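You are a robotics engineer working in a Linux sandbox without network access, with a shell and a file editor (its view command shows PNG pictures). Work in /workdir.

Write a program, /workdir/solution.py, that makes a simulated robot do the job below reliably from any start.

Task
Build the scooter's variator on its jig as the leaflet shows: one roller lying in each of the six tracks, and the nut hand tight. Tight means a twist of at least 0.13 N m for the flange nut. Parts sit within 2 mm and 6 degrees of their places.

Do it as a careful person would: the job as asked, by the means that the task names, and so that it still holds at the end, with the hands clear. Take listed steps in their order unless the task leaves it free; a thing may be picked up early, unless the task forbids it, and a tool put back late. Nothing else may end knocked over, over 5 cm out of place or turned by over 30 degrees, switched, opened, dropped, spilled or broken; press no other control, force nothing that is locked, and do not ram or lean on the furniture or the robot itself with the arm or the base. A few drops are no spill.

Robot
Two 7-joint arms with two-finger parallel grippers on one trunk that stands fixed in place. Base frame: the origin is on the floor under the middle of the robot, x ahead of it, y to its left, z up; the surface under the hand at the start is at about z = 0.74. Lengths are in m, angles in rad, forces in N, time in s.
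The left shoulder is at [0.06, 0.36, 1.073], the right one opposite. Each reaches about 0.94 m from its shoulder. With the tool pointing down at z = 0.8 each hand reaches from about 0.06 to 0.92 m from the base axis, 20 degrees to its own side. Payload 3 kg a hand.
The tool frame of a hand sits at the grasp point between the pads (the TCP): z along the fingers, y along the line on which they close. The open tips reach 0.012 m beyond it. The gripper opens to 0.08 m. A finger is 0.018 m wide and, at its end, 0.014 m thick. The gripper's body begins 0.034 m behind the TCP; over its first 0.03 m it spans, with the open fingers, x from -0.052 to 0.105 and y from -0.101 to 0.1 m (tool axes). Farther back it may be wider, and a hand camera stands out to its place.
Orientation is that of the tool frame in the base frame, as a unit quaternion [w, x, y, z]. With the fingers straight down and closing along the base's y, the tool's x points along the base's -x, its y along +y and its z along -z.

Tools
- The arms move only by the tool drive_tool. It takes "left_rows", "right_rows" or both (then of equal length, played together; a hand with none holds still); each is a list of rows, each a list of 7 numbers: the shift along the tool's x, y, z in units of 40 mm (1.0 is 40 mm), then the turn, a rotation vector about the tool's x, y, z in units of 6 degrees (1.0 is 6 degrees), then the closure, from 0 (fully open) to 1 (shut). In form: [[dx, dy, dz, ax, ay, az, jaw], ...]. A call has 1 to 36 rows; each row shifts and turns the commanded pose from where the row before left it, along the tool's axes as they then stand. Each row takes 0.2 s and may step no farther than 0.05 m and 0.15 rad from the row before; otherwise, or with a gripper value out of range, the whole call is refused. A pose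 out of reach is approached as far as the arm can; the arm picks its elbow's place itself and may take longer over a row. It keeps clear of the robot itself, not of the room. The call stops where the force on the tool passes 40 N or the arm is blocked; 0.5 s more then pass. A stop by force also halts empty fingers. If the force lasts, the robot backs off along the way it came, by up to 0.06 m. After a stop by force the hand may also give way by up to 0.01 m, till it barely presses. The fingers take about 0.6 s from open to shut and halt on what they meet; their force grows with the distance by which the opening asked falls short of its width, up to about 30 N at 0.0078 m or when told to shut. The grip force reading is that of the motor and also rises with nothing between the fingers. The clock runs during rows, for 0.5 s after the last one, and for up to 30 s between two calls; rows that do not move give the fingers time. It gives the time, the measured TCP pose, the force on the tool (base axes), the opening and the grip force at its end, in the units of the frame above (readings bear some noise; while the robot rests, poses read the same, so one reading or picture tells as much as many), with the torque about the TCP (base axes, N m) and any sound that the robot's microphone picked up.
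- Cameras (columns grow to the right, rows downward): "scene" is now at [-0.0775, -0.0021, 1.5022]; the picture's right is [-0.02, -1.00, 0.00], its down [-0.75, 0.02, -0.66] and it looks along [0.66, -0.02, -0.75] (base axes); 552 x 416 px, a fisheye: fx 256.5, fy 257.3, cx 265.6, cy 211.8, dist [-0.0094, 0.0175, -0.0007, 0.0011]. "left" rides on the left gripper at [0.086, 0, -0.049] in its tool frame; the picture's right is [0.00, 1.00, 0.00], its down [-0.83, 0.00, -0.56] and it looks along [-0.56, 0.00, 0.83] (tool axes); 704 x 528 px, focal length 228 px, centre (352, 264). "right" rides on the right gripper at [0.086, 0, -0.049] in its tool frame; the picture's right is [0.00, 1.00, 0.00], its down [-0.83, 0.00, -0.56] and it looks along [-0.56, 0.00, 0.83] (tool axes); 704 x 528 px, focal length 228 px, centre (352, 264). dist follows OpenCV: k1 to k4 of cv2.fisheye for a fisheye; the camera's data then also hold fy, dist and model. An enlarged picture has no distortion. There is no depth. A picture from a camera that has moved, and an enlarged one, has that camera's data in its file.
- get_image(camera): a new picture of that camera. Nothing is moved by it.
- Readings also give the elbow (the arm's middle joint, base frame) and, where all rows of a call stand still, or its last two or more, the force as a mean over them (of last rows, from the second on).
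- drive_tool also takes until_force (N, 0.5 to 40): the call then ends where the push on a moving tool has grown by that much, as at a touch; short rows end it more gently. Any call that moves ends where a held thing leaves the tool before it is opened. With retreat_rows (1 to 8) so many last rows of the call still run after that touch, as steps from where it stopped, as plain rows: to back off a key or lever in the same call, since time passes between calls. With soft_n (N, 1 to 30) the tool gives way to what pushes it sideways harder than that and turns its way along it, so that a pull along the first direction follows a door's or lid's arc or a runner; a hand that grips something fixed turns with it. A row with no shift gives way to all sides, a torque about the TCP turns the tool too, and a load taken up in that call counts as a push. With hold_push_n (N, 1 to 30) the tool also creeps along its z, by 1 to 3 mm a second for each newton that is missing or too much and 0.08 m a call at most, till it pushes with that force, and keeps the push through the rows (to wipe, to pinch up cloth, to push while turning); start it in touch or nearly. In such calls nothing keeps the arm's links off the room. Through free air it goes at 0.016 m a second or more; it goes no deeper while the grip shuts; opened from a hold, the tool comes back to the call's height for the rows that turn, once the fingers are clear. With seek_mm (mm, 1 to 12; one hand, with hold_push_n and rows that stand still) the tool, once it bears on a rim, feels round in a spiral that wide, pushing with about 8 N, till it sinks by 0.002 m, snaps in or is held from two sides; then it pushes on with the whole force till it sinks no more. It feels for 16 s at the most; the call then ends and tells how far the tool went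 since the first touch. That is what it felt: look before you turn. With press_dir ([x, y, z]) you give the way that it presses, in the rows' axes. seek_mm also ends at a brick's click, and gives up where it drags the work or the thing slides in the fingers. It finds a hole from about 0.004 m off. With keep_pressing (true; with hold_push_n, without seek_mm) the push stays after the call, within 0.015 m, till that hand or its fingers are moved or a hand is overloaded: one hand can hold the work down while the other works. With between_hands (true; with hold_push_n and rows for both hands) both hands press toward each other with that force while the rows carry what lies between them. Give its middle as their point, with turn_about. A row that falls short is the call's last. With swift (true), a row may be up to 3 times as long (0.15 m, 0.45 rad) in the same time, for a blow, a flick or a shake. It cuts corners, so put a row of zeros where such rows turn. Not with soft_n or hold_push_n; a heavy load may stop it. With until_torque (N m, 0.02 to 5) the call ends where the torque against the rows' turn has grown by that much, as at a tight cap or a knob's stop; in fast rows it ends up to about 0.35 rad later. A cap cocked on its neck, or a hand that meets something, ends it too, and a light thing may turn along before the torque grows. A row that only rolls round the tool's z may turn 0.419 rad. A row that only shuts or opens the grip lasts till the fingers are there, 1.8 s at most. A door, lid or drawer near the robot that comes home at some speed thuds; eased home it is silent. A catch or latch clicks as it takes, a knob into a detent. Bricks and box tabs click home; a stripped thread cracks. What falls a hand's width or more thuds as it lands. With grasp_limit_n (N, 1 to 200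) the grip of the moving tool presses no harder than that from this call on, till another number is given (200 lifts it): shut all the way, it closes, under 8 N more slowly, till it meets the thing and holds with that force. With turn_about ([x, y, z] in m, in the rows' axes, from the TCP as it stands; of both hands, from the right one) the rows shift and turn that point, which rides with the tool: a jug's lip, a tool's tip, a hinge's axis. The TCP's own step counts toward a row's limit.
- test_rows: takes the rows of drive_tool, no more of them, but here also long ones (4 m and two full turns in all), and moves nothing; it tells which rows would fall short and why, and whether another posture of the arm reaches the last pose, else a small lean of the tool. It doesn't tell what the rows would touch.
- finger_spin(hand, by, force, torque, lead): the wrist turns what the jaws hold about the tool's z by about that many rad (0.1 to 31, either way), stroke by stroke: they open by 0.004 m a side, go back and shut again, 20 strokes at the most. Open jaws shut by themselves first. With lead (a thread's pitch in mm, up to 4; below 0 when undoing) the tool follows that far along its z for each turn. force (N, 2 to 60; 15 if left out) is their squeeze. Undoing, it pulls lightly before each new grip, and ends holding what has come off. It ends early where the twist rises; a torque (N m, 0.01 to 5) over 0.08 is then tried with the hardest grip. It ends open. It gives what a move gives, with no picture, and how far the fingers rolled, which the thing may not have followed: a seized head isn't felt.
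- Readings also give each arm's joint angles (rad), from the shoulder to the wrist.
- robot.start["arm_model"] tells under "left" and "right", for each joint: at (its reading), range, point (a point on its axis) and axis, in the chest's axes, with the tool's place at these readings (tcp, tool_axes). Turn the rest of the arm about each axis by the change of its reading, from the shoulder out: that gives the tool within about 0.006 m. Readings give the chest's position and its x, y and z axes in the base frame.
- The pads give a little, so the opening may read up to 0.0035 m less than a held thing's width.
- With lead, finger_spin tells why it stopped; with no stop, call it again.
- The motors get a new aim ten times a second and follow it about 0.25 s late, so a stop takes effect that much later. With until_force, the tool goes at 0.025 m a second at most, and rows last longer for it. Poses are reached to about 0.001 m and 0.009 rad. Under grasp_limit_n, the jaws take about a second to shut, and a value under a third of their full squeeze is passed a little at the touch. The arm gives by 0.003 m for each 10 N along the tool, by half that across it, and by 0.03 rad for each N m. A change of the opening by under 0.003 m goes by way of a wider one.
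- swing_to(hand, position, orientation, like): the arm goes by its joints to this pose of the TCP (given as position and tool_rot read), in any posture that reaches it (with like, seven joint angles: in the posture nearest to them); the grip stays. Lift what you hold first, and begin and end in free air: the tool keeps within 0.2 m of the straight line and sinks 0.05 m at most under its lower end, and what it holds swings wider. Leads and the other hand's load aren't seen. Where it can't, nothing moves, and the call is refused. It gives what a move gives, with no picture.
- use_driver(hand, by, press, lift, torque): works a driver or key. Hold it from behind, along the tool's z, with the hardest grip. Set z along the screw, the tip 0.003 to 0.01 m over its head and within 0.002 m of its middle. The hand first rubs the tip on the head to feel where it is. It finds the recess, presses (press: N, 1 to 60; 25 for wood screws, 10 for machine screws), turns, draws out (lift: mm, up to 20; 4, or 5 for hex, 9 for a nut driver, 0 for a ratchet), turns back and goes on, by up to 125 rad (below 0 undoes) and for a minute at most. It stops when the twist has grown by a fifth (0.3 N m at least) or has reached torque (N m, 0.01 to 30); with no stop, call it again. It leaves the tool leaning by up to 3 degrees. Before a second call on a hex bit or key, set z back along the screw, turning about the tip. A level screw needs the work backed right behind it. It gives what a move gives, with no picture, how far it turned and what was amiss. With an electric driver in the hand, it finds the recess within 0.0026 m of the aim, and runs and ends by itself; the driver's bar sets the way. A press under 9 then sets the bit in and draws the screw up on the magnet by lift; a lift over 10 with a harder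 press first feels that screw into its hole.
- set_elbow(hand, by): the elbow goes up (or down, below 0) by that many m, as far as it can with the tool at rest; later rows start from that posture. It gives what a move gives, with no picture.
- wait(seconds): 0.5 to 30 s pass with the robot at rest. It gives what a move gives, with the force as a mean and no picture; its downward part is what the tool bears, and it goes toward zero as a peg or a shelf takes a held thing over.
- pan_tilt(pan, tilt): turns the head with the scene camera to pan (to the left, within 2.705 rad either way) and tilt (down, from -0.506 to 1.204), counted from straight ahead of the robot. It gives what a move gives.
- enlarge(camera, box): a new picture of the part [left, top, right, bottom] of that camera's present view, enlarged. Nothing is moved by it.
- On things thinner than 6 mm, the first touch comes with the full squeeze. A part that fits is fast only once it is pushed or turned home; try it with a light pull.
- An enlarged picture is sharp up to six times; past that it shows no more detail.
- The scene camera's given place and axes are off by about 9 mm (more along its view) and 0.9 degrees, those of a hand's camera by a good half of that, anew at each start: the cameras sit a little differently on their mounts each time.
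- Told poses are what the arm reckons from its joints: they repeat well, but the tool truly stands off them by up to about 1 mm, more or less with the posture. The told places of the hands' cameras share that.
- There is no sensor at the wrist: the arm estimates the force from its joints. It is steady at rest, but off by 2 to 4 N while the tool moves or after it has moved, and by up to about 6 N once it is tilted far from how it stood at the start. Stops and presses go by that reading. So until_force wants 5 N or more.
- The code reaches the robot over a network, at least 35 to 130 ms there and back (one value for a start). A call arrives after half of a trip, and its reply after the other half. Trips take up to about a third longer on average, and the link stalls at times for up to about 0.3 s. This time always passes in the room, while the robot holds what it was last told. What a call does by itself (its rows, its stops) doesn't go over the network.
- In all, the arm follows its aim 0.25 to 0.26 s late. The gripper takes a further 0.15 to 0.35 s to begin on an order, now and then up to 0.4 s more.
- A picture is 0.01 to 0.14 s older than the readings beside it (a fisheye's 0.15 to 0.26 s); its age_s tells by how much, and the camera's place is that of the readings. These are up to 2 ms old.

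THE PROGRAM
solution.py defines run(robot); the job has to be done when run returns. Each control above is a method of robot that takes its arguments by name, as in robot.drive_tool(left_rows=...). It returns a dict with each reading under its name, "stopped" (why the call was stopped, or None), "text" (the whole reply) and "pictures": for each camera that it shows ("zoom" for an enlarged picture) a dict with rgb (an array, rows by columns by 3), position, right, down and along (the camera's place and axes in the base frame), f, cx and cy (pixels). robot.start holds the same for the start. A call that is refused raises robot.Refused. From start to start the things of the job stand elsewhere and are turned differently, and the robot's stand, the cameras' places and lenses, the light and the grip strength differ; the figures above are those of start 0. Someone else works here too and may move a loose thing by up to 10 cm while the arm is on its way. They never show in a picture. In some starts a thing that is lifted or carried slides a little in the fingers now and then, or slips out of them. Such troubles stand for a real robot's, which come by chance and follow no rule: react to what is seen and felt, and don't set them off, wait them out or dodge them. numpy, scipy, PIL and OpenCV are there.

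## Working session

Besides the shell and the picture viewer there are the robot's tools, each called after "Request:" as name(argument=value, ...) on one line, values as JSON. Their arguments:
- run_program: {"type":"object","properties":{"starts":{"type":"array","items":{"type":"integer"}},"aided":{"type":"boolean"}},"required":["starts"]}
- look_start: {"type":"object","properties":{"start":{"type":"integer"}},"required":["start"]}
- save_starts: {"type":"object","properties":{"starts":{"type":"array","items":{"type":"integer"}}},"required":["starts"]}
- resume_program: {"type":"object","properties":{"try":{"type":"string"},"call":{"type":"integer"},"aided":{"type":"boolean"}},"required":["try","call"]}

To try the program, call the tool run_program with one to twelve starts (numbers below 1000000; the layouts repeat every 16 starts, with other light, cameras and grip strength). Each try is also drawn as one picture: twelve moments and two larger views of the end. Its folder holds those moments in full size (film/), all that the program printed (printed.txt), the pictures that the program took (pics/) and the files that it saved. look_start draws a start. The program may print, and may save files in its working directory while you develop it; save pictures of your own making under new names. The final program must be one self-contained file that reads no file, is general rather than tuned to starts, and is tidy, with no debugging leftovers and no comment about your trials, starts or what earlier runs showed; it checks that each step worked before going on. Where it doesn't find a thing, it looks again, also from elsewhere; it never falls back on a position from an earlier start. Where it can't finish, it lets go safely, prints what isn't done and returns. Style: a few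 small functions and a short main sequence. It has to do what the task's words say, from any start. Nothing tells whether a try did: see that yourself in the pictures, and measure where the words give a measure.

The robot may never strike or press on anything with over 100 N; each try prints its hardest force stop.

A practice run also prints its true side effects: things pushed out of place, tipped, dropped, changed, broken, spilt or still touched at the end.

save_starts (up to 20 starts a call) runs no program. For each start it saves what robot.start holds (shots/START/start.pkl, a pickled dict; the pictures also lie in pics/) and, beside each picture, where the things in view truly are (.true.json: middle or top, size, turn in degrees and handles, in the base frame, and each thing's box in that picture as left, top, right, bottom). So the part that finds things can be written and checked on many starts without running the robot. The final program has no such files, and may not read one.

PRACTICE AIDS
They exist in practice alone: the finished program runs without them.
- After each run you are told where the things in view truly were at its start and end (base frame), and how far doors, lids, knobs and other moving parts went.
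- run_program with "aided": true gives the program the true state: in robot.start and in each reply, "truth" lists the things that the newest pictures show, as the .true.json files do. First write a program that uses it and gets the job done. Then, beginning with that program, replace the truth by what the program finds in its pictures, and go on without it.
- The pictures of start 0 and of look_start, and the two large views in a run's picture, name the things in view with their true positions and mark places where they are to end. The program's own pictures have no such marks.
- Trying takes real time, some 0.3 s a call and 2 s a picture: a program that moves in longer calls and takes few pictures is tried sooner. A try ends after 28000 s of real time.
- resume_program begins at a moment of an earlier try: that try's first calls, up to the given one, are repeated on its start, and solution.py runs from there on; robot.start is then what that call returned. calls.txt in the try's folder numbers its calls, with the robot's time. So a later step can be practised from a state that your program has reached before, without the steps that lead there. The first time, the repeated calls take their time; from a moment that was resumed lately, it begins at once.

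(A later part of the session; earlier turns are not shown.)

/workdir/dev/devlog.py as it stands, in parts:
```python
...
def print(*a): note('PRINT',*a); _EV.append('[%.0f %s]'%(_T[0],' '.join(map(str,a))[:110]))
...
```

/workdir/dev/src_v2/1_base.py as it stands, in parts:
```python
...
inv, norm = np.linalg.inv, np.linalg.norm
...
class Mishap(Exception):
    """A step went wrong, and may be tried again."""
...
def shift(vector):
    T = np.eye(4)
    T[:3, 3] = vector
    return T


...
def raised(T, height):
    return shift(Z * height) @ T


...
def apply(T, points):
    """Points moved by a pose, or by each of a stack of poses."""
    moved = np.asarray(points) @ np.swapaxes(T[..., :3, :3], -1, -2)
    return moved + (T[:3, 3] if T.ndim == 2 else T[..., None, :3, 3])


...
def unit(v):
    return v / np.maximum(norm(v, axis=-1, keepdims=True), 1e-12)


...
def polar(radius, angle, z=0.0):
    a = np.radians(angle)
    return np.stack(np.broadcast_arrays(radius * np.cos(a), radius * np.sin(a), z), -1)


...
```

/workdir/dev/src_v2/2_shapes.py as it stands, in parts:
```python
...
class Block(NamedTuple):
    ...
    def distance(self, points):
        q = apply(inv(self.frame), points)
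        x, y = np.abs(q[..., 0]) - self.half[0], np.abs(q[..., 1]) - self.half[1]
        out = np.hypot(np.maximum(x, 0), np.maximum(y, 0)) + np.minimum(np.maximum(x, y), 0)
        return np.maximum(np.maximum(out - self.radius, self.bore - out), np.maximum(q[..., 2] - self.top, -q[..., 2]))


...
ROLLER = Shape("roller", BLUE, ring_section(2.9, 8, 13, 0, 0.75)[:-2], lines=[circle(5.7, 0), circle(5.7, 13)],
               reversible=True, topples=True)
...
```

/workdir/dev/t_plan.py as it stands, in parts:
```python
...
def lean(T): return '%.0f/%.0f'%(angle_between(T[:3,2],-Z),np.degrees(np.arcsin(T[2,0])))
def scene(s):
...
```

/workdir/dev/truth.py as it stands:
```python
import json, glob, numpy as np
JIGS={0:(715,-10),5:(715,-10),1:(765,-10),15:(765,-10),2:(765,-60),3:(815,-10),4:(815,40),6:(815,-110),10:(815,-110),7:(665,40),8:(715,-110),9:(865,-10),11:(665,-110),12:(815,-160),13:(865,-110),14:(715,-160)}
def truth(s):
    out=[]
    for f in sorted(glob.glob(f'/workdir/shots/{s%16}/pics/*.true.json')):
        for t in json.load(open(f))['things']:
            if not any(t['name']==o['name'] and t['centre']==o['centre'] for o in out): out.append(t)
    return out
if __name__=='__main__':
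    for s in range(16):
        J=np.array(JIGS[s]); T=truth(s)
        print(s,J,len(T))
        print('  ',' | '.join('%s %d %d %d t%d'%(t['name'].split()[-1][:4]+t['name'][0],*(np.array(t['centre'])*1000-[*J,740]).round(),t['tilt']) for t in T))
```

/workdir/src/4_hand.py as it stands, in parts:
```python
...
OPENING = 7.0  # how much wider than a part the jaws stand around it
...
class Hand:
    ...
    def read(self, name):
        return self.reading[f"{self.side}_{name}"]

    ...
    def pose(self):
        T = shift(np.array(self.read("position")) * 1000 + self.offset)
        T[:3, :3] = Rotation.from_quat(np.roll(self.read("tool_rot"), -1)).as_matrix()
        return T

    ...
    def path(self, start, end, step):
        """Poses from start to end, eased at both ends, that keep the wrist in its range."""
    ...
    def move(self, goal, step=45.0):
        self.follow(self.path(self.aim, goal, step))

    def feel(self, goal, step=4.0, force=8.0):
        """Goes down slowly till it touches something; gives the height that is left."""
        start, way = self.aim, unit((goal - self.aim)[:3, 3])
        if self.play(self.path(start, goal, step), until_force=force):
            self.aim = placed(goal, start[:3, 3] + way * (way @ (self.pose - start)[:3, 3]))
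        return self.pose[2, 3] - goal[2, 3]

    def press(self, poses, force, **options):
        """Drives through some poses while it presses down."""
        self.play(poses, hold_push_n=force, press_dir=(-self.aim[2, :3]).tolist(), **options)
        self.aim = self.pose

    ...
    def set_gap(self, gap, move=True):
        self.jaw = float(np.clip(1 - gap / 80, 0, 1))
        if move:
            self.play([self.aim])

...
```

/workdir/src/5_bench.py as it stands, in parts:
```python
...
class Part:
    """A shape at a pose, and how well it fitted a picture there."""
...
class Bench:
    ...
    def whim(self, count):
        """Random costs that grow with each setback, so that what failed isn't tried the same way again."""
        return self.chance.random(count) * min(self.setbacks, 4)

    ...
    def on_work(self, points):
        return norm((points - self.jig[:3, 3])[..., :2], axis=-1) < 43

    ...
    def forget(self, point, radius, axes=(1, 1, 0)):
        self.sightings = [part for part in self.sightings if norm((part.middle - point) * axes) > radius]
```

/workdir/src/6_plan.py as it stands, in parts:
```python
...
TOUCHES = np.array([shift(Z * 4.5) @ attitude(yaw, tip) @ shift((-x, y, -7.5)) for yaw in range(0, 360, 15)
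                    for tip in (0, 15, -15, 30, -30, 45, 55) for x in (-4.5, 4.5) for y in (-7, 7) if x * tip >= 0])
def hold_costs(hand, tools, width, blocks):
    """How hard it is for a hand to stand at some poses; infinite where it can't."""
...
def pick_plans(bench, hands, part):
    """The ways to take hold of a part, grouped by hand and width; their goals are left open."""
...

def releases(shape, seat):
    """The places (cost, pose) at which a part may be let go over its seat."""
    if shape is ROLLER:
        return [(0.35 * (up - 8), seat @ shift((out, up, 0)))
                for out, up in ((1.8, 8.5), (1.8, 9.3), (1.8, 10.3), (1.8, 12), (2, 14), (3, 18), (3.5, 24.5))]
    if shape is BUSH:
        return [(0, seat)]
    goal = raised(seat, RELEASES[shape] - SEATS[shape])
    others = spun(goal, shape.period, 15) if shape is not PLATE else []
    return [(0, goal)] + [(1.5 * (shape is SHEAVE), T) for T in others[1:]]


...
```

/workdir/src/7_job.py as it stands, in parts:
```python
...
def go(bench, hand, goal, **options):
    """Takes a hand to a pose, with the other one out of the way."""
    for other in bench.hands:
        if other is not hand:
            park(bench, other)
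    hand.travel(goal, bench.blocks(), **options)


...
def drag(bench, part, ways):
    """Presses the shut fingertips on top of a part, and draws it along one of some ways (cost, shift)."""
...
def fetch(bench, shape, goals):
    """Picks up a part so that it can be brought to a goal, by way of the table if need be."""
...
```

```bash
cd /workdir && cat src/7_job.py src/8_main.py; cat dev/devlog.py dev/mk.sh
```

```text
# ------------------------------------------------------------------- looking

def go(bench, hand, goal, **options):
    """Takes a hand to a pose, with the other one out of the way."""
    for other in bench.hands:
        if other is not hand:
            park(bench, other)
    hand.travel(goal, bench.blocks(), **options)


def park(bench, hand):
    if norm((hand.aim - hand.home)[:3, 3]) > 20:
        hand.travel(hand.home, bench.blocks())


def find_jig(bench, hand):
    for x, y in itertools.product((600, 480), (-100, 100, -300)):
        go(bench, hand, shift((x, y, 1050)) @ attitude(0))
        view = hand.look(np.array([x + 100, y, TABLE]), 500)
        for pixel in itertools.islice(view.patches(RED, 190, 0.15, lambda points: points[..., 0] < 1200), 3):
            point = view.on_level(pixel, TABLE + 14) - Z * 14
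            guesses = [shift(point) @ turn(Z * yaw) for yaw in range(-60, 61, 5)]
            score, T = locate(hand.look(point, 150), JIG, guesses, 50, (9, 9, 9, 1, 1, 4))
            if score > 0.6:
                return shift(T[:3, 3] * (1, 1, 0) + Z * TABLE) @ turn(Z * bearing(T[:3, 0]))
    raise Mishap("the jig is not to be seen")


def calibrate(bench, hand):
    """Finds how a hand's camera sits from views of the jig; gives the jig's pose as that hand has it."""
    point, slack = apply(bench.jig, Z * 40), (9, 9, 9, 2, 2, 2)
    views, seen = [], []
    for yaw, tip, distance in ((-170, 25, 220), (-110, 0, 200), (-50, 15, 260), (90, 10, 200), (30, -20, 200),
                               (0, 0, 200)):
        go(bench, hand, hand.facing(point, distance, bearing(point - hand.shoulder) + hand.sign * yaw, tip), land=False)
        view = hand.look(point - Z * 20, 105)
        _, T = locate(view, JIG, [bench.jig @ turn(Z * a) for a in (-2, 0, 2)], 25, slack)
        score, T = refine(view, JIG, T, slack)
        if score > 0.6:
            views.append(view)
            seen.append(T)
    if len(views) < 4:
        raise Mishap(f"the {hand.side} camera does not see the jig well")
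    hand.white = np.percentile(views[-1].colours(apply(seen[-1], LABEL)), 75, axis=0)
    hand.mount, jig, _ = fit_mount(views, seen, bench.jig)
    return jig


def scan(bench, hand, y, tip=0.0):
    """Looks anew at a strip of the table, y to the left of the jig."""
    point = apply(bench.jig, (-40, y, 0))
    hand.set_gap(80, move=False)
    go(bench, hand, hand.facing(point, 320, 0, tip), land=False)
    if 200 < abs(y) < 350:
        bench.find_board(hand.look(apply(bench.jig, (-75, 275 * hand.sign, 0)), 220), hand.sign)
    bench.forget(point, 75, Y)
    for x in (-140, 10):
        bench.find_parts(hand.look(apply(bench.jig, (x, y, 0)), 125))


def survey(bench):
    """Finds the jig, sets both hands by it, and finds the parts."""
    bench.set_jig(find_jig(bench, bench.hands[0]))
    for hand in bench.hands:
        jig = calibrate(bench, hand)
        if hand is bench.hands[0]:
            bench.set_jig(raised(jig, TABLE - jig[2, 3]))
        hand.aim = shift((bench.jig - jig)[:3, 3]) @ hand.aim
        hand.offset = hand.offset + (bench.jig - jig)[:3, 3]
        for y in (225, 75, 375, 525):
            scan(bench, hand, y * hand.sign)


def find(bench, shape):
    """The loose parts of a shape; looks for one, from other places too, if none is known."""
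    last = bench.last_place[1] - bench.jig[1, 3]
    strips = sorted(range(-525, 526, 150), key=lambda y: abs(y - last))
    for y, tip in [(last, 10)] + [(y, 20) for y in strips] + [(y * 6 / 7, -10) for y in strips] + [(None, None)]:
        parts = [part for part in bench.loose if part.shape is shape]
        if parts:
            return [part for part in parts if bench.on_work(part.middle)] or parts
        if y is not None:
            scan(bench, bench.hands[int(y > 0)], y, tip)
    raise Mishap(f"no {shape.name} is to be seen")


def inspect(bench, plan):
    """The part of a plan, as the hand sees it from close by."""
    hand, part = plan.hand, plan.part
    if bench.on_work(part.middle):
        return part
    go(bench, hand, plan.start @ plan.grip.tool @ shift(-Z * 60), land=False)
    bench.forget(part.middle, part.shape.radius + 3)
    bench.last_place = part.middle
    for radius in (part.shape.radius + 25, 130):
        bench.find_parts(hand.look(part.middle, radius))
        near = [other for other in bench.loose if other.shape is part.shape and norm(other.middle - part.middle) < 15]
        if near:
            return near[0]
    return None


def regard(hand):
    """Corrects the pose of the part in a hand by a picture."""
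    shape, held = hand.load.shape, hand.load.pose
    view = hand.look(apply(hand.pose, hand.load.middle), 1.3 * max(shape.radius, shape.height / 2) + 6)
    guesses = [view.tool @ held @ turn(Z * a) for a in ((0, -15, 15, 30) if shape is NUT else (0,))]
    score, T = locate(view, shape, guesses, 5, (2, 2, 2, 3, 3, 3))
    if score > 0.35:
        seen = Part(shape, inv(view.tool) @ T)
        ray = seen.middle - hand.mount[:3, 3]
        doubt = (seen.middle - hand.load.middle)[0] * (shape is ROLLER)  # the fingers hide its distance
        hand.load = Part(shape, shift(-doubt * ray / ray[0]) @ seen.pose)
    return score > 0.35


def view_work(bench, hand, from_above=False):
    """A picture of the work, from the robot's side or from above."""
    point = apply(bench.jig, Z * 72)
    yaw = bearing(point - hand.shoulder)
    attitudes = [attitude(yaw + hand.sign * spin, tip) for spin, tip in ((0, 30), (-90, 25), (-170, 12))]
    go(bench, hand, hand.viewing(point + Z * 160, attitudes) if from_above else hand.facing(point, 160, yaw), land=False)
    view = hand.look(point, 52)
    bench.refit(view)
    return view


def check_work(bench, hand, shape):
    """Looks which parts of a shape sit in their places; tells whether they are more than before."""
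    before = bench.missing(shape)
    hand.set_gap(45, move=False)
    view = view_work(bench, hand, from_above=shape is ROLLER)
    bench.forget(bench.jig[:3, 3], 43)
    if shape is ROLLER:
        for seat in bench.seats(shape):
            bench.check_track(view, seat)
    else:
        for seat in bench.free_seats(shape):
            bench.check_seat(view, shape, seat)
    if shape in (ROLLER, BUSH, WASHER, NUT) and bench.missing(shape) >= before:
        bench.find_stray(view, shape)
    return bench.missing(shape) < before


# ------------------------------------------------------------------ handling

NUDGES = np.vstack([np.zeros(3)] + [polar(radius, first + np.array([0, 180, 90, 270]))
                                    for radius, first in ((1.0, 0), (1.5, 45), (2.2, 0))])


def pick(bench, plan):
    hand, shape, tool = plan.hand, plan.part.shape, plan.start @ plan.grip.tool
    up = unit(Z - tool[:3, 1] * tool[2, 1])
    flat = shape.height < 3 and apply(plan.grip.tool, FINGER)[:, 2].min() > 0
    hand.set_gap(plan.grip.width + OPENING, move=False)
    go(bench, hand, shift(35 * up) @ tool)
    bench.forget(plan.part.middle, shape.radius + 3)
    if hand.feel(raised(tool, -2 * flat), 5) > 2 + 2 * flat:
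        raise Mishap(f"something is in the way of the fingers at the {shape.name}")
    hand.set_gap(0)
    if not 0.65 * plan.grip.width < hand.gap < plan.grip.width + 4.5:
        hand.set_gap(plan.grip.width + OPENING)
        raise Mishap(f"the fingers missed the {shape.name}")
    hand.load = Part(shape, shift((inv(hand.pose) @ tool)[:3, 3] * (1, 0, 1)) @ inv(plan.grip.tool))
    hand.move(shift(20 * up) @ hand.aim, 8)


def let_go(hand, wider=OPENING):
    hand.load = None
    hand.set_gap(hand.gap + wider)
    hand.play(hand.path(hand.aim, raised(hand.aim, 45), 20))
    hand.aim = hand.pose if hand.misses(hand.aim) else hand.aim


def carry(bench, hand, pose):
    """Brings the part in a hand to a pose, and looks how it is held; tells whether it was seen."""
    go(bench, hand, pose @ inv(hand.load.pose))
    return regard(hand)


def lower(hand, goal, short, seek=False):
    """Lowers the part in a hand till it is less than some way short of a pose, trying a little to
    each side where it is caught. Gives the shift by which it went down."""
    for nudge in apply(turn(Z * (bearing(hand.aim[:3, 1]) - 90)), NUDGES[:5] if seek else NUDGES):
        tool = shift(nudge) @ goal @ inv(hand.load.pose)
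        hand.move(raised(tool, max(hand.aim[2, 3] - tool[2, 3], 0)))
        if hand.feel(tool) > short and seek:
            hand.press([hand.aim] * 2, 10, seek_mm=2.5)
        if hand.pose[2, 3] - tool[2, 3] < short:
            return nudge
        hand.move(raised(hand.aim, hand.pose[2, 3] + 4 - hand.aim[2, 3]), 8)
        regard(hand)
    raise Mishap(f"the {hand.load.shape.name} does not go down")


def set_down(bench, hand, pose):
    """Sets the part in a hand on the table."""
    shape = hand.load.shape
    carry(bench, hand, raised(pose, 25))
    hand.feel(raised(pose, -1) @ inv(hand.load.pose))
    let_go(hand)
    bench.sightings.append(bench.settled(shape, pose))


def put_away(bench, hand):
    """Sets the part in a hand on a free spot, tilted as it is."""
    shape, pose = hand.load.shape, hand.aim @ hand.load.pose
    spot = free_spot(bench, hand.load)
    places = [(0, shape.resting(spot, angle_between(pose[:3, 2], Z), yaw)) for yaw in range(0, 360, 15)]
    grip = Grip(inv(hand.load.pose), hand.gap, 0)
    costs, poses = best_holds(hand, shape, [grip], places, bench.blocks())
    lift = spot[2] + 0.5 - apply(pose, shape.corners)[:, 2].min()
    set_down(bench, hand, poses[0] if costs[0] < np.inf else placed(pose, (*spot[:2], pose[2, 3] + lift)))


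def drag(bench, part, ways):
    """Presses the shut fingertips on top of a part, and draws it along one of some ways (cost, shift)."""
    points = apply(part.pose, part.shape.points)
    tools = shift(points[points[:, 2] > points[:, 2].max() - 0.5].mean(axis=0)) @ TOUCHES
    options, blocks = [], bench.blocks(part)
    for hand in bench.hands:
        first = hold_costs(hand, tools, -OPENING / 2, blocks) + bench.whim(len(tools))
        best = np.argsort(first)[:40]
        for cost, way in ways:
            costs = cost + first[best] + hold_costs(hand, shift(way) @ tools[best], -OPENING / 2, blocks)
            options.append((costs.min(), hand, tools[best][costs.argmin()], way))
    cost, hand, tool, way = min(options, key=lambda option: option[0], default=(np.inf, None, None, None))
    bench.forget(part.middle, 1)
    bench.last_place = part.middle + way if cost < np.inf else part.middle
    if cost == np.inf:
        raise Mishap(f"there is no way to take hold of the {part.shape.name}")
    hand.set_gap(0, move=False)
    go(bench, hand, raised(tool, 25))
    hand.feel(raised(tool, -1), 3, 6)
    hand.press(hand.path(hand.aim, shift(way) @ hand.aim, 2), 4)
    hand.move(raised(hand.aim, 40), 15)
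    return hand


def fetch(bench, shape, goals):
    """Picks up a part so that it can be brought to a goal, by way of the table if need be."""
    for _ in range(7):
        parts = find(bench, shape)
        plan = choose(bench, parts, goals)
        if not plan:
            bench.forget(parts[0].middle, 1)
            raise Mishap(f"there is no way to take hold of the {shape.name}")
        plan.hand.set_gap(plan.grip.width + OPENING, move=False)
        part = inspect(bench, plan)
        holds = pick_plans(bench, [plan.hand], part) if part else []
        if part and plan.stopover:
            plan = complete(bench, holds + pinch_plans(bench, [plan.hand], part), [(0, plan.goal)])
            if plan:
                pick(bench, plan)
                set_down(bench, plan.hand, plan.goal)
        elif plan := complete(bench, holds, goals):
            pick(bench, plan)
            return plan
    raise Mishap(f"the {shape.name} could not be brought into a good grip")


def turn_sheave(bench, angle):
    """Turns the sheave on the shaft by one of its pins, or by the bush on it."""
    sheave, = bench.fitted(SHEAVE)
    arc = [sheave.pose @ turn(Z * a) for a in np.linspace(0, angle, int(abs(angle) / 6) + 3)]
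    blocks = [TABLE_TOP] + bench.furniture + sheave.blocks[:3] + sum((p.blocks for p in bench.fitted(PLATE)), [])
    options = []
    for hand, seat in itertools.product(bench.hands, ON_SHEAVE[BUSH]):
        shape, knob = (PIN, seat[:3, 3] * (1, 1, 0)) if bench.is_free(BUSH, sheave.pose @ seat) else (BUSH, seat[:3, 3])
        grips = [grip._replace(tool=T @ grip.tool) for grip in GRIPS[shape] for T in PIN.likenesses]
        tools = np.array([shift(apply(T, knob)) for T in arc])[:, None] @ np.array([grip.tool for grip in grips])
        costs = hold_costs(hand, tools[[0, len(arc) // 2, -1]], grips[0].width, blocks).max(axis=0)
        costs += [grip.cost + (hand is not bench.hands[0]) for grip in grips] + bench.whim(len(grips))
        options.append((costs.min(), hand, list(tools[:, costs.argmin()]), grips[0].width))
    cost, hand, tools, width = min(options, key=lambda option: option[0])
    if cost == np.inf:
        raise Mishap("no pin of the sheave is within reach")
    hand.set_gap(width + OPENING, move=False)
    go(bench, hand, raised(tools[0], 25))
    if hand.feel(tools[0]) > 2:
        raise Mishap("something is in the way of the fingers at the sheave")
    hand.set_gap(width - 3.5)
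    hand.follow(tools[1:])
    let_go(hand)
    bench.move_built(sheave, arc[-1], ROTOR)
    view_work(bench, hand, from_above=True)


# ------------------------------------------------------------------ building

def bring_seat_near(bench, shape):
    """Turns the sheave while all its free seats are much harder to reach than they could be."""
    grips = [grip for grip in GRIPS[shape] if (grip.width == 13 if shape is ROLLER else grip.cost < 0.4)]
    for _ in range(3):
        sheave, angles = bench.fitted(SHEAVE)[0], np.arange(-180, 180, 15)
        first, *others = [inv(sheave.pose) @ seat for seat in bench.free_seats(shape)]
        costs = []
        for T in [sheave.pose @ turn(Z * a) for a in angles]:
            blocks = [block for part in bench.built if part is not sheave for block in part.blocks[:2]
                      if part.shape not in ON_SHEAVE] + Part(SHEAVE, T).blocks + bench.furniture
            costs.append(min(best_holds(hand, shape, grips, releases(shape, T @ first), blocks)[0].min()
                             for hand in bench.hands))
        here = [0] + [bearing(apply(seat, shape.middle)) - bearing(apply(first, shape.middle)) for seat in others]
        if not np.interp(here, angles, np.minimum(costs, 99), period=360).min() > min(costs) + 3:
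            return
        turns = wrap(angles[np.array(costs) < min(costs) + 1.2, None] - here).ravel()
        turn_sheave(bench, np.clip(min(turns, key=abs), -60, 60))


def square_sheave(bench):
    """Turns the sheave, and the plate with it, as the leaflet shows them."""
    for _ in range(3):
        error = wrap(SHEAVE_YAW - bearing((inv(bench.jig) @ bench.fitted(PLATE)[0].pose)[:3, 0]), 120)
        if abs(error) < 2:
            return
        turn_sheave(bench, error)


def lay_roller(bench, hand, goal):
    """Lowers a roller as far into its track as the fingers allow."""
    over = inv(bench.fitted(SHEAVE)[0].pose) @ goal
    carry(bench, hand, raised(goal, 18))
    bench.refit(hand.look(apply(bench.jig, Z * 72), 52))
    tool = bench.fitted(SHEAVE)[0].pose @ over @ inv(hand.load.pose)
    hand.move(raised(tool, 14))
    if hand.feel(tool, 2.5) > 3:
        raise Mishap("something is in the way of the fingers at the track")
    hand.settle(tool, goal[:3, 2])
    let_go(hand, 4)


def plug_bush(bench, hand, goal):
    """Slides a bush onto its pin, and then, taking the pin along, into the plate's hole."""
    holes = apply(bench.fitted(PLATE)[0].pose, PINS)
    hole = holes[norm(holes - goal[:3, 3], axis=1).argmin()]
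    if not carry(bench, hand, raised(goal, 17.5)):
        raise Mishap("the guide bush has shifted in the fingers")
    nudge = lower(hand, raised(goal, 7), 2.5)
    lower(hand, placed(goal, (*(hole + nudge)[:2], goal[2, 3] - 2)), 2.8, seek=True)
    let_go(hand)


def slide_on_shaft(bench, hand, goal):
    if not carry(bench, hand, raised(goal, TABLE + SHAFT_TIP + 4.5 - goal[2, 3])):
        raise Mishap(f"the {hand.load.shape.name} has shifted in the fingers")
    lower(hand, goal, 2.5)
    let_go(hand)


def build_in(bench, shape):
    """Brings one part of a shape into its place."""
    if bench.setbacks and check_work(bench, bench.hands[0], shape):
        return
    if shape in ON_SHEAVE and not any(bench.on_work(part.middle) for part in bench.loose):
        bring_seat_near(bench, shape)
    if shape is WASHER:
        square_sheave(bench)
    plan = fetch(bench, shape, [place for seat in bench.free_seats(shape) for place in releases(shape, seat)])
    {ROLLER: lay_roller, BUSH: plug_bush}.get(shape, slide_on_shaft)(bench, plan.hand, plan.goal)
    if not check_work(bench, plan.hand, shape):
        raise Mishap(f"the {shape.name} does not sit in its place")


def see_nut(bench, hand):
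    """The height and the yaw of the nut on the shaft, corrected by a picture."""
    nut, = bench.fitted(NUT)
    view = bench.screened(hand.look(nut.middle, 26), NUT)
    guesses = [raised(T, z) for T in spun(nut.pose, 60, 20) for z in (0, -2.5, 2.5)]
    score, T = max((refine(view, NUT, T, (0.3, 0.3, 2, 1, 1, 10)) for T in guesses), key=lambda fit: fit[0])
    T = T if score > 0.35 else nut.pose
    return T[2, 3] - TABLE, bearing(T[:3, 0])


def plan_strokes(bench):
    """The hand, the grip, and the range of the nut's yaw (from, to) through which they can best turn it."""
    yaws, nut = np.arange(0, 720, 10), bench.fitted(NUT)[0]
    grips = [grip for grip in GRIPS[NUT] if grip.width == 19 and grip.cost < 2]
    poses = np.array([bench.on_shaft(NUT_SEAT, yaw) for yaw in yaws])
    options = []
    for hand in bench.hands:
        costs = hold_costs(hand, poses[:, None] @ np.array([grip.tool for grip in grips]), 21, bench.blocks(nut))
        for span, first in itertools.product((7, 13, 19), range(36)):
            worst = costs[first:first + span + 1].max(axis=0) + [grip.cost for grip in grips]
            options.append((worst.min() + 30 / span, hand, grips[worst.argmin()], yaws[first + span], yaws[first]))
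    cost, *best = min(options, key=lambda option: option[0])
    if cost == np.inf:
        raise Mishap("the nut is out of reach")
    return best


def tighten(bench):
    """Turns the nut down, stroke by stroke, till it resists enough to force the jaws apart."""
    hand, grip, most, least = plan_strokes(bench)

    def tools(height, start, end, step, pitch=0.0):
        return [bench.on_shaft(height + pitch * (yaw - start) / 360, yaw) @ grip.tool
                for yaw in np.linspace(start, end, int(abs(end - start) / step) + 2)]

    hand.set_gap(28, move=False)
    go(bench, hand, bench.on_shaft(SEATS[NUT] + 20, most - 30) @ grip.tool)
    yaw = most - 30
    for stroke in range(70):
        last = yaw
        if stroke % 3 == 0:
            height, yaw = see_nut(bench, hand)
        yaw = most - (most - yaw) % 60
        hand.set_gap(28, move=False)
        hand.play([hand.aim] + tools(height if stroke else SEATS[NUT] + 20, last, yaw, 24), 0.6, swift=True)
        if not stroke and hand.feel(bench.on_shaft(height, yaw) @ grip.tool) > 3:
            raise Mishap("something is in the way of the fingers at the nut")
        hand.set_gap(0)
        gap = hand.gap
        while yaw > least:
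            end = max(least, yaw - (25 if height < NUT_SEAT + 1.5 else 360))
            stop = hand.play(tools(height - 0.7 * (height > 98), yaw, end, 14, 1.5), until_torque=0.45, swift=True)
            reached = end + wrap(bearing((hand.pose @ inv(grip.tool))[:3, 0]) - end)
            height, yaw = height - 1.5 * (yaw - reached) / 360, reached if stop else end
            if hand.gap > gap + 0.6 and height < NUT_SEAT + 1.5:
                return let_go(hand)
            if stop:
                break
        bench.move_built(bench.fitted(NUT)[0], bench.on_shaft(height, yaw))
    raise Mishap("the nut does not get tight")


# ------------------------------------------------------------------- the job

def clear_hands(bench):
    """Sets down what the hands hold, and gets them clear of the table."""
    for hand in bench.hands:
        hand.aim = hand.pose
        if hand.tangled:
            hand.untangle()
        if hand.load:
            put_away(bench, hand)
        elif hand.pose[2, 3] < TABLE + 160:
            bench.last_place = hand.pose[:3, 3]
            let_go(hand)


def recover(bench):
    """Clears the hands after a mishap, and looks at the table where it happened."""
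    clear_hands(bench)
    if bench.jig is not None and (bench.built or bench.sightings):
        y = bench.last_place[1] - bench.jig[1, 3]
        scan(bench, bench.hands[int(y > 0)], y, 10)


def persist(bench, step, *arguments):
    """Does a step, and tries it again after a mishap."""
    for bench.setbacks in range(min(8, bench.patience)):
        try:
            if bench.setbacks:
                recover(bench)
            return step(bench, *arguments)
        except Mishap as mishap:
            bench.patience -= 1
            print(f"Setback: {mishap}.")
    raise Mishap("too many setbacks")


def run(robot):
    bench = Bench([Hand(robot, "right"), Hand(robot, "left")])
    try:
        persist(bench, survey)
        for shape in ORDER:
            while bench.missing(shape):
                persist(bench, build_in, shape)
        persist(bench, tighten)
    except Mishap:
        missing = [f"{shape.name} ({bench.missing(shape)})" for shape in ORDER if bench.missing(shape)]
        print(f"Not done: the nut is not tight; parts not built in: {', '.join(missing) or 'none'}.")
    for step in [clear_hands] + [functools.partial(park, hand=hand) for hand in bench.hands]:
        with contextlib.suppress(Mishap):
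            step(bench)

# ---- dev logging
import pickle, time, sys, traceback
np.set_printoptions(precision=2,suppress=True,linewidth=200)
_LOG=[]; _TXT=[]; _T=[0.0]; _CALL=[0]; _EV=[]
def _fmt(a): return '%.2f'%a if isinstance(a,(float,np.floating)) else str(a)
def note(*a): _TXT.append('%6.1f c%-4d '%(_T[0],_CALL[0])+' '.join(map(_fmt,a)))
def _pose(T): return '%s ax%s yaw %.1f'%(T[:3,3],T[:3,2],bearing(T[:3,0]))
_look=Hand.look
def _logged(self,point,radius):
    v=_look(self,point,radius)
    _LOG.append(dict(rgb=cv2.imencode('.png',v.rgb)[1],f=v.focal,cx=v.centre[0]+.5,cy=v.centre[1]+.5,tool=v.tool,mount=self.mount,white=self.white,gap=v.gap,side=self.side,point=np.array(point),time=self.reading['time'],fits=[],by=sys._getframe(1).f_code.co_name))
    v.index=len(_LOG)-1; note('  look',v.index,self.side,_LOG[-1]['by'],np.array(point),radius)
    return v
Hand.look=_logged
_play=Hand.play
def _played(self,poses,trust=0.0,**o):
    n=len(self.rows(poses,3 if o.get('swift') else 1)); r='RAISED'
    try:
        r=_play(self,poses,trust,**o); return r
    finally:
        _T[0]=self.reading['time']
        f=sys._getframe(1); who=[]
        while len(who)<3 and f: who+=[f.f_code.co_name] if f.f_code.co_name not in ('follow','_w','go') else []; f=f.f_back
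        extra=[l for l in self.reading['text'].split('\n') if 'sound' in l.lower() or 'microphone' in l.lower() or 'heard' in l.lower()]
        note('   ',self.side[0],'<'.join(who),n,self.pose[:3,3].round(1),'err',(self.pose-poses[-1])[:3,3],'%.1f'%norm(turn_vector(self.pose@inv(poses[-1]))),'gap %.1f'%self.gap,'F',np.round(self.read('wrist_force'),1),'Mz %.2f'%self.read('wrist_torque')[2],'st %.2f'%self.strain(self.pose),'q',*np.degrees(self.read('joint angles')).round().astype(int)[[2,4,5,6]],'m%.0f'%self.posture(self.pose)[3],('STOP '+r) if r else '',extra or '')
_call=Hand.call
def _called(self,control,**k):
    _CALL[0]+=1; return _call(self,control,**k)
Hand.call=_called
Hand.play=_played
def _wrap(name,after):
    f=globals()[name]
    def _w(*a,**k):
        t=time.process_time(); r=f(*a,**k); after(sys._getframe(1).f_code.co_name,a,r,time.process_time()-t); return r
    globals()[name]=_w
def _fit(by,a,r,t):
    f=sys._getframe(2); chain=[]
    while f and len(chain)<3: chain+=[f.f_code.co_name] if f.f_code.co_name not in ('_w','<listcomp>','<genexpr>') else []; f=f.f_back
    if chain[0] in ('recognise','locate') or (chain[0]=='see_nut' and r[0]<.45): return
    note('  fit',chain[0],a[0].index,a[1].name,r[0],_pose(r[1])); _LOG[a[0].index]['fits'].append((a[1].name,r[0],r[1]))
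_wrap('locate',_fit); _wrap('refine',_fit)
_regard=regard
def regard(hand):
    b=hand.load; r=_regard(hand); a=hand.load
    note('  held',r,a.middle,'change',a.middle-b.middle,turn_vector(a.pose@inv(b.pose))); return r
_wrap('check_work',lambda by,a,r,t:note('CHECK',a[2].name,r,'missing',a[0].missing(a[2]),[((p.middle-a[0].jig[:3,3]).round(1).tolist(),round(float(p.score),2)) for p in a[0].fitted(a[2])],'strays',[(p.shape.name,p.middle.round(1).tolist()) for p in a[0].loose if a[0].on_work(p.middle)]))
_wrap('see_nut',lambda by,a,r,t:note('NUT',*r))
_wrap('lower',lambda by,a,r,t:(note('LOWERED',r),r.any() and _EV.append('nudge-'+a[0].load.shape.name.split()[-1])))
_wrap('bring_seat_near',lambda by,a,r,t:note('bring cpu',t))
_wrap('fit_mount',lambda by,a,r,t:note('mount',(inv(LENS)@r[0])[:3,3],turn_vector(inv(LENS)@r[0]),'jig',_pose(r[1]),r[2]))
_wrap('scan',lambda by,a,r,t:note('scan',a[2],'cpu',t,[(p.shape.name.split()[-1],round(float(p.score),2),*p.middle.round().astype(int).tolist()) for p in a[0].loose if abs(p.middle[1]-a[0].jig[1,3]-a[2])<90]))
_wrap('inspect',lambda by,a,r,t:note('inspect',*((r.shape.name,r.score,_pose(r.pose),'moved',r.middle-a[1].part.middle) if r else ('NOT FOUND',))))
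def _lean(T): return 'lean %.0f tip %.0f'%(angle_between(T[:3,2],-Z),np.degrees(np.arcsin(T[2,0])))
_pick=pick
def pick(bench,p):
    note('PICK',p.part.shape.name,p.hand.side,'cost',p.cost,'w',p.grip.width,_lean(p.start@p.grip.tool),'->',_lean(p.goal@p.grip.tool),'goal',_pose(p.goal),'held',apply(inv(p.grip.tool),p.part.shape.middle),'gz %.1f'%(apply(p.goal,p.part.shape.middle)[2]-TABLE)); _pick(bench,p)
_wrap('choose',lambda by,a,r,t:(note('CHOOSE cpu',t,r and (r.hand.side,round(r.cost,1),r.part.middle,r.stopover)),r and r.stopover and _EV.append('stage-'+r.part.shape.name.split()[-1])))
_wrap('turn_sheave',lambda by,a,r,t:(note('TURNED',a[1],'now',bearing(a[0].fitted(SHEAVE)[0].pose[:3,0])),_EV.append('turn')))
_print=print
def print(*a): note('PRINT',*a); _EV.append('[%.0f %s]'%(_T[0],' '.join(map(str,a))[:110]))
_run=run
def run(robot):
    t0=time.time()
    try: (body if 'body' in globals() else _run)(robot)
    except Exception: note(traceback.format_exc()); _EV.append(traceback.format_exc()[-400:])
    finally:
        pickle.dump(_LOG,open('views.pkl','wb')); open('log.txt','w').write('\n'.join(_TXT)+'\n')
        _print('sim %.0f real %.0f cpu %.0f'%(_T[0],time.time()-t0,time.process_time()),*_EV)
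#!/bin/bash
cd /workdir; cat src/[1-8]_*.py dev/devlog.py "$@" > solution.py; python3 -m py_compile solution.py; date
```

```bash
cd /workdir && cat dev/t_plan.py; cat dev/t_map.py; cat dev/util.py; cat dev/mkexp.py; ls runs | tail -20; ls shots | head -40
```

```text
import sys; sys.path.insert(0,'/workdir/dev')
import time; t0=time.time()
from util import *
from truth import *
from multiprocessing import Pool
print('import',time.time()-t0,{k.name:len(v) for k,v in GRIPS.items()})
class R: start={f'{s}_{k}':v for s in ('left','right') for k,v in (('position',[.4,0,1]),('tool_rot',[0,0,1,0]))}
def lean(T): return '%.0f/%.0f'%(angle_between(T[:3,2],-Z),np.degrees(np.arcsin(T[2,0])))
def scene(s):
    f=f'/tmp/scene{s}.pkl'
    B=Bench([Hand(R,'right'),Hand(R,'left')]); names={x.name:x for x in list(ORDER)+[BOARD]}
    try: J,bo,si=pickle.load(open(f,'rb'))
    except Exception:
        V,J=tiles(s); J=raised(J['right'],740-J['right'][2,3]); B.set_jig(J)
        wide=[v for v in V if 1/v.scale(v.info['point'])>0.7]
        for v in wide: B.find_board(v,1 if v.info['side']=='left' else -1)
        rc=B.recognise; B.recognise=lambda v,*a:(lambda p:(p.score>.66 and p.shape.period==120 and B.sightings.append(p),p)[1])(rc(v,*a))
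        for v in V:
            if v not in wide: B.find_parts(v)
        bo={k:p.pose for k,p in B.boards.items()}; si=[(p.shape.name,p.pose,p.score) for p in B.loose]; pickle.dump((J,bo,si),open(f,'wb'))
    B.set_jig(J); B.boards={k:Part(BOARD,T) for k,T in bo.items()}; B.sightings=[Part(names[n],T,sc) for n,T,sc in si]
    return B
def fake_turn(B,angle):
    sh,=B.fitted(SHEAVE); B.move_built(sh,sh.pose@turn(Z*angle),ROTOR); B.log.append('T%.0f'%angle)
import util; util.turn_sheave=fake_turn
def one(s):
    B=scene(s); out=['== %d'%s]; B.log=[]
    for shape in [x for x in ORDER for _ in range(ORDER[x])]:
        t0=time.process_time(); line=shape.name.split()[-1][:4]; B.log=[]
        if shape in ON_SHEAVE: bring_seat_near(B,shape); line+=''.join(B.log)
        t1=time.process_time()-t0
        goals=[g for seat in B.free_seats(shape) for g in releases(shape,seat)]
        p=None
        for k in range(4):
            parts=[p for p in B.loose if p.shape is shape]
            if not parts: line+=' none'; break
            p=choose(B,parts,goals)
            if not p: line+=' NO PLAN'; B.forget(parts[0].middle,1); break
            line+=' %s%.0f %s>%s'%(p.hand.side[0],p.cost,lean(p.start@p.grip.tool),lean(p.goal@p.grip.tool))+' PINCH'*bool(p.grip.cost==0 and p.grip.width==2*shape.radius+1)
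            B.forget(p.part.middle,1)
            if not p.stopover: break
            line+=' STAGE(t%.0f)'%angle_between(p.goal[:3,2],Z); B.sightings.append(B.settled(shape,p.goal))
        g=p.goal if p else goals[0][1]
        seat=min(B.free_seats(shape),key=lambda T:norm(apply(T,shape.middle)-apply(g,shape.middle)))
        if shape is ROLLER: line+=" up%.1f"%(apply(g,shape.middle)-apply(seat,shape.middle))[2]+(" g%.1f,%.1f"%tuple(apply(inv(p.grip.tool),shape.middle)[[0,2]]) if p else "")
        if shape is SHEAVE: seat=placed(g,seat[:3,3])
        B.built.append(Part(shape,seat)); t=time.process_time()-t0; out+=[line+(' %.0f/%.0fs'%(t1,t) if t>4 else '')]*bool(not p or p.cost>8 or k>0 or shape is ROLLER or B.log)
    h,g,m,l=plan_strokes(B); out.append('strokes %s %d..%d tip %.0f'%(h.side,m,l,np.degrees(np.arcsin(g.tool[2,0]))))
    return ' | '.join(out)
if __name__=='__main__':
    for o in Pool(2).imap(one,[int(a) for a in sys.argv[1:]] or range(16)): print(o,flush=True)
import sys; sys.path.insert(0,'/workdir/dev')
from t_plan import *
ims=[]
for s in map(int,sys.argv[1:]):
    B=scene(s); k=1.2
    xs,ys=np.meshgrid(np.arange(-260,120,1/k),np.arange(60,-520,-1/k),indexing='ij')
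    P=apply(B.jig,np.stack([xs,ys,xs*0],-1).reshape(-1,3)); H=np.zeros(len(P))
    for b in B.blocks():
        if b is TABLE_TOP: continue
        c=apply(b.frame,Z*b.top/2)
        for dz in (-6,0,6):
            ins=b.distance(P*(1,1,0)+Z*(c[2]+dz))<=0; H[ins]=np.maximum(H[ins],b.summit-740)
    im=cv2.applyColorMap(np.uint8(np.clip(H*6,0,255)).reshape(xs.shape)[::-1],cv2.COLORMAP_VIRIDIS).copy()
    for p in B.loose:
        q=apply(inv(B.jig),p.middle); u,v=int((60-q[1])*k),int((120-q[0])*k)
        n=sum(len(g) for g in pick_plans(B,B.hands,p)); m=sum(len(g) for g in pinch_plans(B,B.hands,p))
        cv2.putText(im,'%s %d/%d'%(p.shape.name.split()[-1][:4],n,m),(u-30,v+25),0,.42,(255,255,255),1)
        a=p.pose[:3,2]*14*k; cv2.line(im,(int(u+a[1]),int(v+a[0])),(int(u-a[1]),int(v-a[0])),(0,0,255),1)
        if n==0: print(s,p.shape.name,q,p.pose[:3,2],m)
    cv2.putText(im,str(s),(5,25),0,.9,(255,255,255),2); ims.append(im)
while len(ims)%2: ims.append(ims[0]*0)
cv2.imwrite('/tmp/m.png',np.vstack([np.hstack(ims[i:i+2]) for i in range(0,len(ims),2)]))
import glob, pickle, time, sys
SRC=''.join(open(f).read() for f in sorted(glob.glob('/workdir/src/[1-8]_*.py')))
exec(compile(SRC,'src','exec'))
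SHAPES={x.name:x for x in list(ORDER)+[JIG,BOARD]}
np.set_printoptions(precision=2,suppress=True,linewidth=170)
def toolpose(pic,r,h,mode='b'):
    C=np.eye(4); C[:3,:3]=Rotation.from_matrix(np.array([pic['right'],pic['down'],pic['along']]).T).as_matrix(); C[:3,3]=np.array(pic['position'])*1000
    T=C@inv(LENS)
    return T if mode=='a' else placed(T,np.array(r[h+'_position'])*1000)
def draw(view,items,gamma=0.7):
    im=np.ascontiguousarray((255*(view.rgb/view.rgb.max())**gamma).astype('u1')[...,::-1])
    for shape,T in items:
        for u,v in view.outline(shape,T)[1]:
            cv2.circle(im,(int(u*16),int(v*16)),14,(0,0,255),-1,cv2.LINE_AA,4)
    return im
def mont(ims,cols,w=704,out='/tmp/m.png'):
    ims=[cv2.resize(i,(w,w*3//4),interpolation=cv2.INTER_AREA) for i in ims]
    while len(ims)%cols: ims.append(np.zeros_like(ims[0]))
    cv2.imwrite(out,np.vstack([np.hstack(ims[i:i+cols]) for i in range(0,len(ims),cols)]))
def load(run):
    out=[]
    for d in pickle.load(open(glob.glob(f'/workdir/runs/{run}*/views.pkl')[0],'rb')):
        d['rgb']=cv2.imdecode(d['rgb'],1); v=View(d,d['tool'],d['mount'],d['gap'],d.get('white',np.ones(3))); v.info=d; out.append(v)
    return out
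def runof(s): return glob.glob(f'/workdir/runs/01[56]_start{s%16+16}')[0].split('/')[-1]
def tiles(s):
    V=load(runof(s)); J=V[0].info['jigs']
    out=[v for v in V if abs(v.info['point'][2]-740)<3 and not np.allclose(v.info['mount'],LENS) and any(abs(v.info['point'][0]-J[v.info['side']][0,3]-x)<6 for x in (-145,35,-75))]
    for side in J:
        cal=[v for v in V if v.info['side']==side and abs(v.info['point'][2]-760)<3][-1]; mine=[v for v in out if v.info['side']==side]
        cal.camera=cal.tool@mine[0].info['mount']; cal.eye=cal.camera[:3,3]
        w=np.percentile(cal.colours(apply(J[side],LABEL)),75,axis=0)
        for v in mine: v.white=w
    return out,J
import sys,re; sys.path.insert(0,'/workdir/dev')
from util import *
out={}
for run in sys.argv[2:]:
    V=load(run); L=open(glob.glob(f'/workdir/runs/{run}/log.txt')[0]).read()
    J=[np.array(m[0].split()+[m[1]],float) for m in re.findall(r'mount .* jig \[(.*?)\] ax.*yaw (\S+)',L)]
    d={}
    for side in ('right','left'):
        v=[v for v in V if v.info['side']==side][-1]; d[side]=(v.info['mount'].tolist(),np.array(v.white,float).tolist())
    d['J']=[j.tolist() for j in J]; out[run]=d
open('/tmp/cal.py','w').write('CAL=%r\n'%out+'''
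def restore(robot,run):
    c=CAL[run]; B=Bench([Hand(robot,'right'),Hand(robot,'left')]); J=np.array([*c['J'][0][:2],740]); B.set_jig(shift(J)@turn(Z*c['J'][0][3]))
    for h,j in zip(B.hands,c['J']):
        h.mount,h.white=map(np.array,c[h.side]); h.offset=J-j[:3]; h.aim=h.pose; h.jaw=1.0 if h.read('gripper_force')>5 else 1-h.gap/80
    return B
''')
import os; os.system('bash /workdir/dev/mk.sh /tmp/cal.py '+sys.argv[1])
016_start31
017_start0
017_start15
017_start2
017_start7
018_start32
018_start39
018_start40
018_start41
018_start44
018_start47
019_start32
020_start32
021_start47
022_start39
023_start32
024_start47
025_start39
026_start39
027_start39
0
1
10
11
12
13
14
15
2
3
4
5
6
7
8
9
```

```bash
cd /workdir && export OMP_NUM_THREADS=1 && python3 dev/t_map.py 5 10 14 1
```

```text
import 0.7424824237823486 {'dark shim': 110, 'bright washer': 110, 'steel sleeve': 170, 'sliding sheave': 52, 'ramp plate': 328, 'guide bush': 661, 'flange nut': 478, 'pin': 55, 'roller': 184}
5 roller [  42.74 -207.3     7.91] [-0.27  0.96  0.  ] 0
10 roller [  44.83 -200.85    7.89] [0.34 0.94 0.01] 0
14 roller [  11.75 -330.98   19.96] [-0.6   0.8  -0.01] 8
1 roller [-187.09 -263.81    6.45] [-0. -0.  1.] 16
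```

View /tmp/m.png

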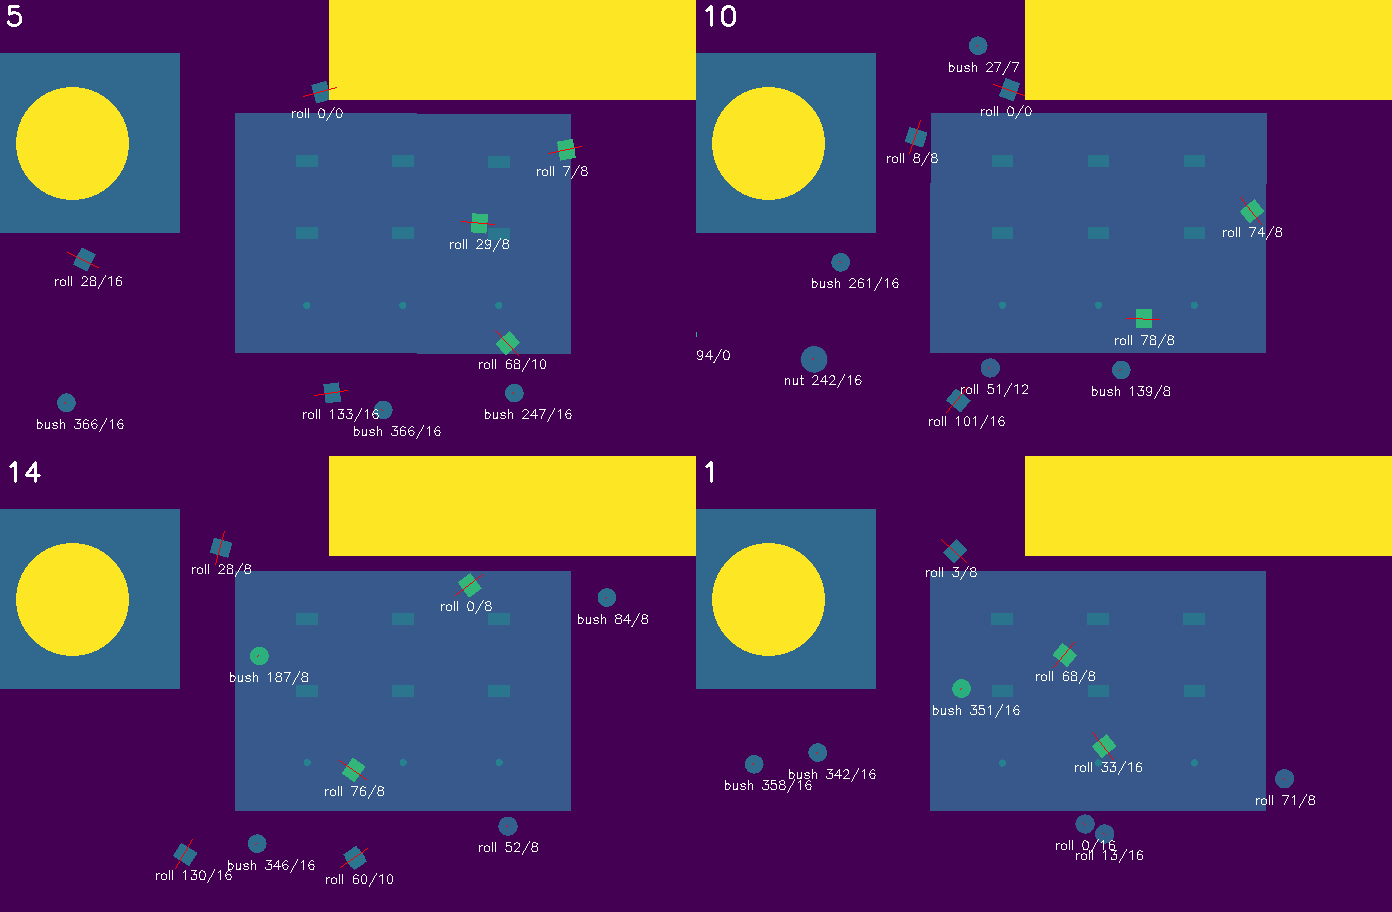

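```bash
cd /workdir && cat dev/ed.py && export OMP_NUM_THREADS=1 && cat > /tmp/e.py <<'EOF'
import sys; sys.path.insert(0,'/workdir/dev')
import re
p='/workdir/src/7_job.py'; s=open(p).read()
a=s.index('def drag(bench'); b=s.index('def fetch(bench')
s=s[:a]+'''def drag(bench, part):
    """Presses the shut fingertips on top of a part that is hemmed in, and draws it into the open."""
    cost, hand, tool, way = plan_drag(bench, part)
    bench.forget(part.middle, 1)
    if cost == np.inf:
        raise Mishap(f"there is no way to take hold of the {part.shape.name}")
    bench.last_place = part.middle + way
    hand.set_gap(0, move=False)
    go(bench, hand, raised(tool, 25))
    hand.feel(raised(tool, -1), 3, 6)
    hand.press(hand.path(hand.aim, shift(way) @ hand.aim, 2), 4)
    hand.move(raised(hand.aim, 40), 15)


'''+s[b:]
s=s.replace('''        if not plan:
            bench.forget(parts[0].middle, 1)
            raise Mishap(f"there is no way to take hold of the {shape.name}")
''','''        if not plan:
            drag(bench, parts[0])
            continue
''')
open(p,'w').write(s)
p='/workdir/src/6_plan.py'; s=open(p).read()
s=s.replace('''def releases(shape, seat):''','''def plan_drag(bench, part):
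    """The cost, the hand, the tool's pose and the shift by which a part is best slid to more room."""
    blocks, points = bench.blocks(part), apply(part.pose, part.shape.points)
    tools = shift(points[points[:, 2] > points[:, 2].max() - 0.5].mean(axis=0)) @ TOUCHES
    ways = polar(40, np.arange(0, 360, 15))
    track = part.middle + np.linspace(0, 1, 9)[:, None, None] * ways
    room = np.min([block.distance(track) for block in blocks if block.summit > part.middle[2] - 3], axis=0)
    free = (room.min(axis=0) > min(room[0, 0], 12) - 1) & ~bench.on_work(part.middle)
    options = [(np.inf, None, None, None)]
    for hand in bench.hands:
        first = hold_costs(hand, tools, -OPENING / 2, blocks) + bench.whim(len(tools))
        best = np.argsort(first)[:40]
        for way, gain in zip(ways[free], room[-1, free]):
            costs = first[best] + hold_costs(hand, shift(way) @ tools[best], -OPENING / 2, blocks)
            costs -= min(gain, 40) / 5 + 6 * abs(unit(way) @ part.pose[:3, 2])
            options.append((costs.min(), hand, tools[best][costs.argmin()], way))
    return min(options, key=lambda option: option[0])


def releases(shape, seat):''')
open(p,'w').write(s)
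EOF
python3 /tmp/e.py && cat > dev/t_drag.py <<'EOF'
import sys; sys.path.insert(0,'/workdir/dev')
from t_plan import *
for s in map(int,sys.argv[1:]):
    B=scene(s)
    for p in B.loose:
        if p.shape is ROLLER and sum(len(g) for g in pick_plans(B,B.hands,p))<4:
            t=time.time(); c,h,T,w=plan_drag(B,p); q=apply(inv(B.jig),p.middle)
            print(s,q,c,h and h.side,T is not None and lean(T),w,time.time()-t)
            if h: 
                keep=B.sightings; B.forget(p.middle,1); n=Part(ROLLER,shift(w)@p.pose); g=pick_plans(B,B.hands,n); print('  after',[ (len(x),round(min(y.cost for y in x),1),x[0].grip.width) for x in g]); B.sightings=keep
EOF
python3 dev/t_drag.py 5 10 14 1 0
```

```text
def sub(f,a,b):
    f='/workdir/src/'+f if not f.startswith('/') else f
    s=open(f).read(); assert s.count(a)==1,(f,s.count(a),a); open(f,'w').write(s.replace(a,b))
def cut(f,a,b,new):
    f='/workdir/src/'+f if not f.startswith('/') else f
    s=open(f).read(); i=s.index(a); j=s.index(b,i) if b else len(s); open(f,'w').write(s[:i]+new+s[j:])
import 0.6347804069519043 {'dark shim': 110, 'bright washer': 110, 'steel sleeve': 170, 'sliding sheave': 52, 'ramp plate': 328, 'guide bush': 661, 'flange nut': 478, 'pin': 55, 'roller': 184}
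5 [  42.74 -207.3     7.91] -5.338390334666958 right 30/30 [20.   34.64  0.  ] 0.06202340126037598
  after [(7, np.float64(4.3), 16)]
10 [  44.83 -200.85    7.89] -5.868643064543226 right 30/30 [10.35 38.64  0.  ] 0.027934789657592773
  after [(13, np.float64(2.4), 13)]
14 [  11.75 -330.98   19.96] -3.146940415731166 right 15/-15 [-20.    34.64   0.  ] 0.09661459922790527
  after [(5, np.float64(7.4), 13)]
1 [-187.09 -263.81    6.45] -5.938825269611105 right 15/15 [-28.28  28.28   0.  ] 0.05919337272644043
  after [(70, np.float64(0.9), 16), (71, np.float64(1.6), 16)]
1 [  40.32 -155.81    7.91] -9.87134983285945 right 15/15 [28.28 28.28  0.  ] 0.09042859077453613
  after [(14, np.float64(2.8), 13)]
```

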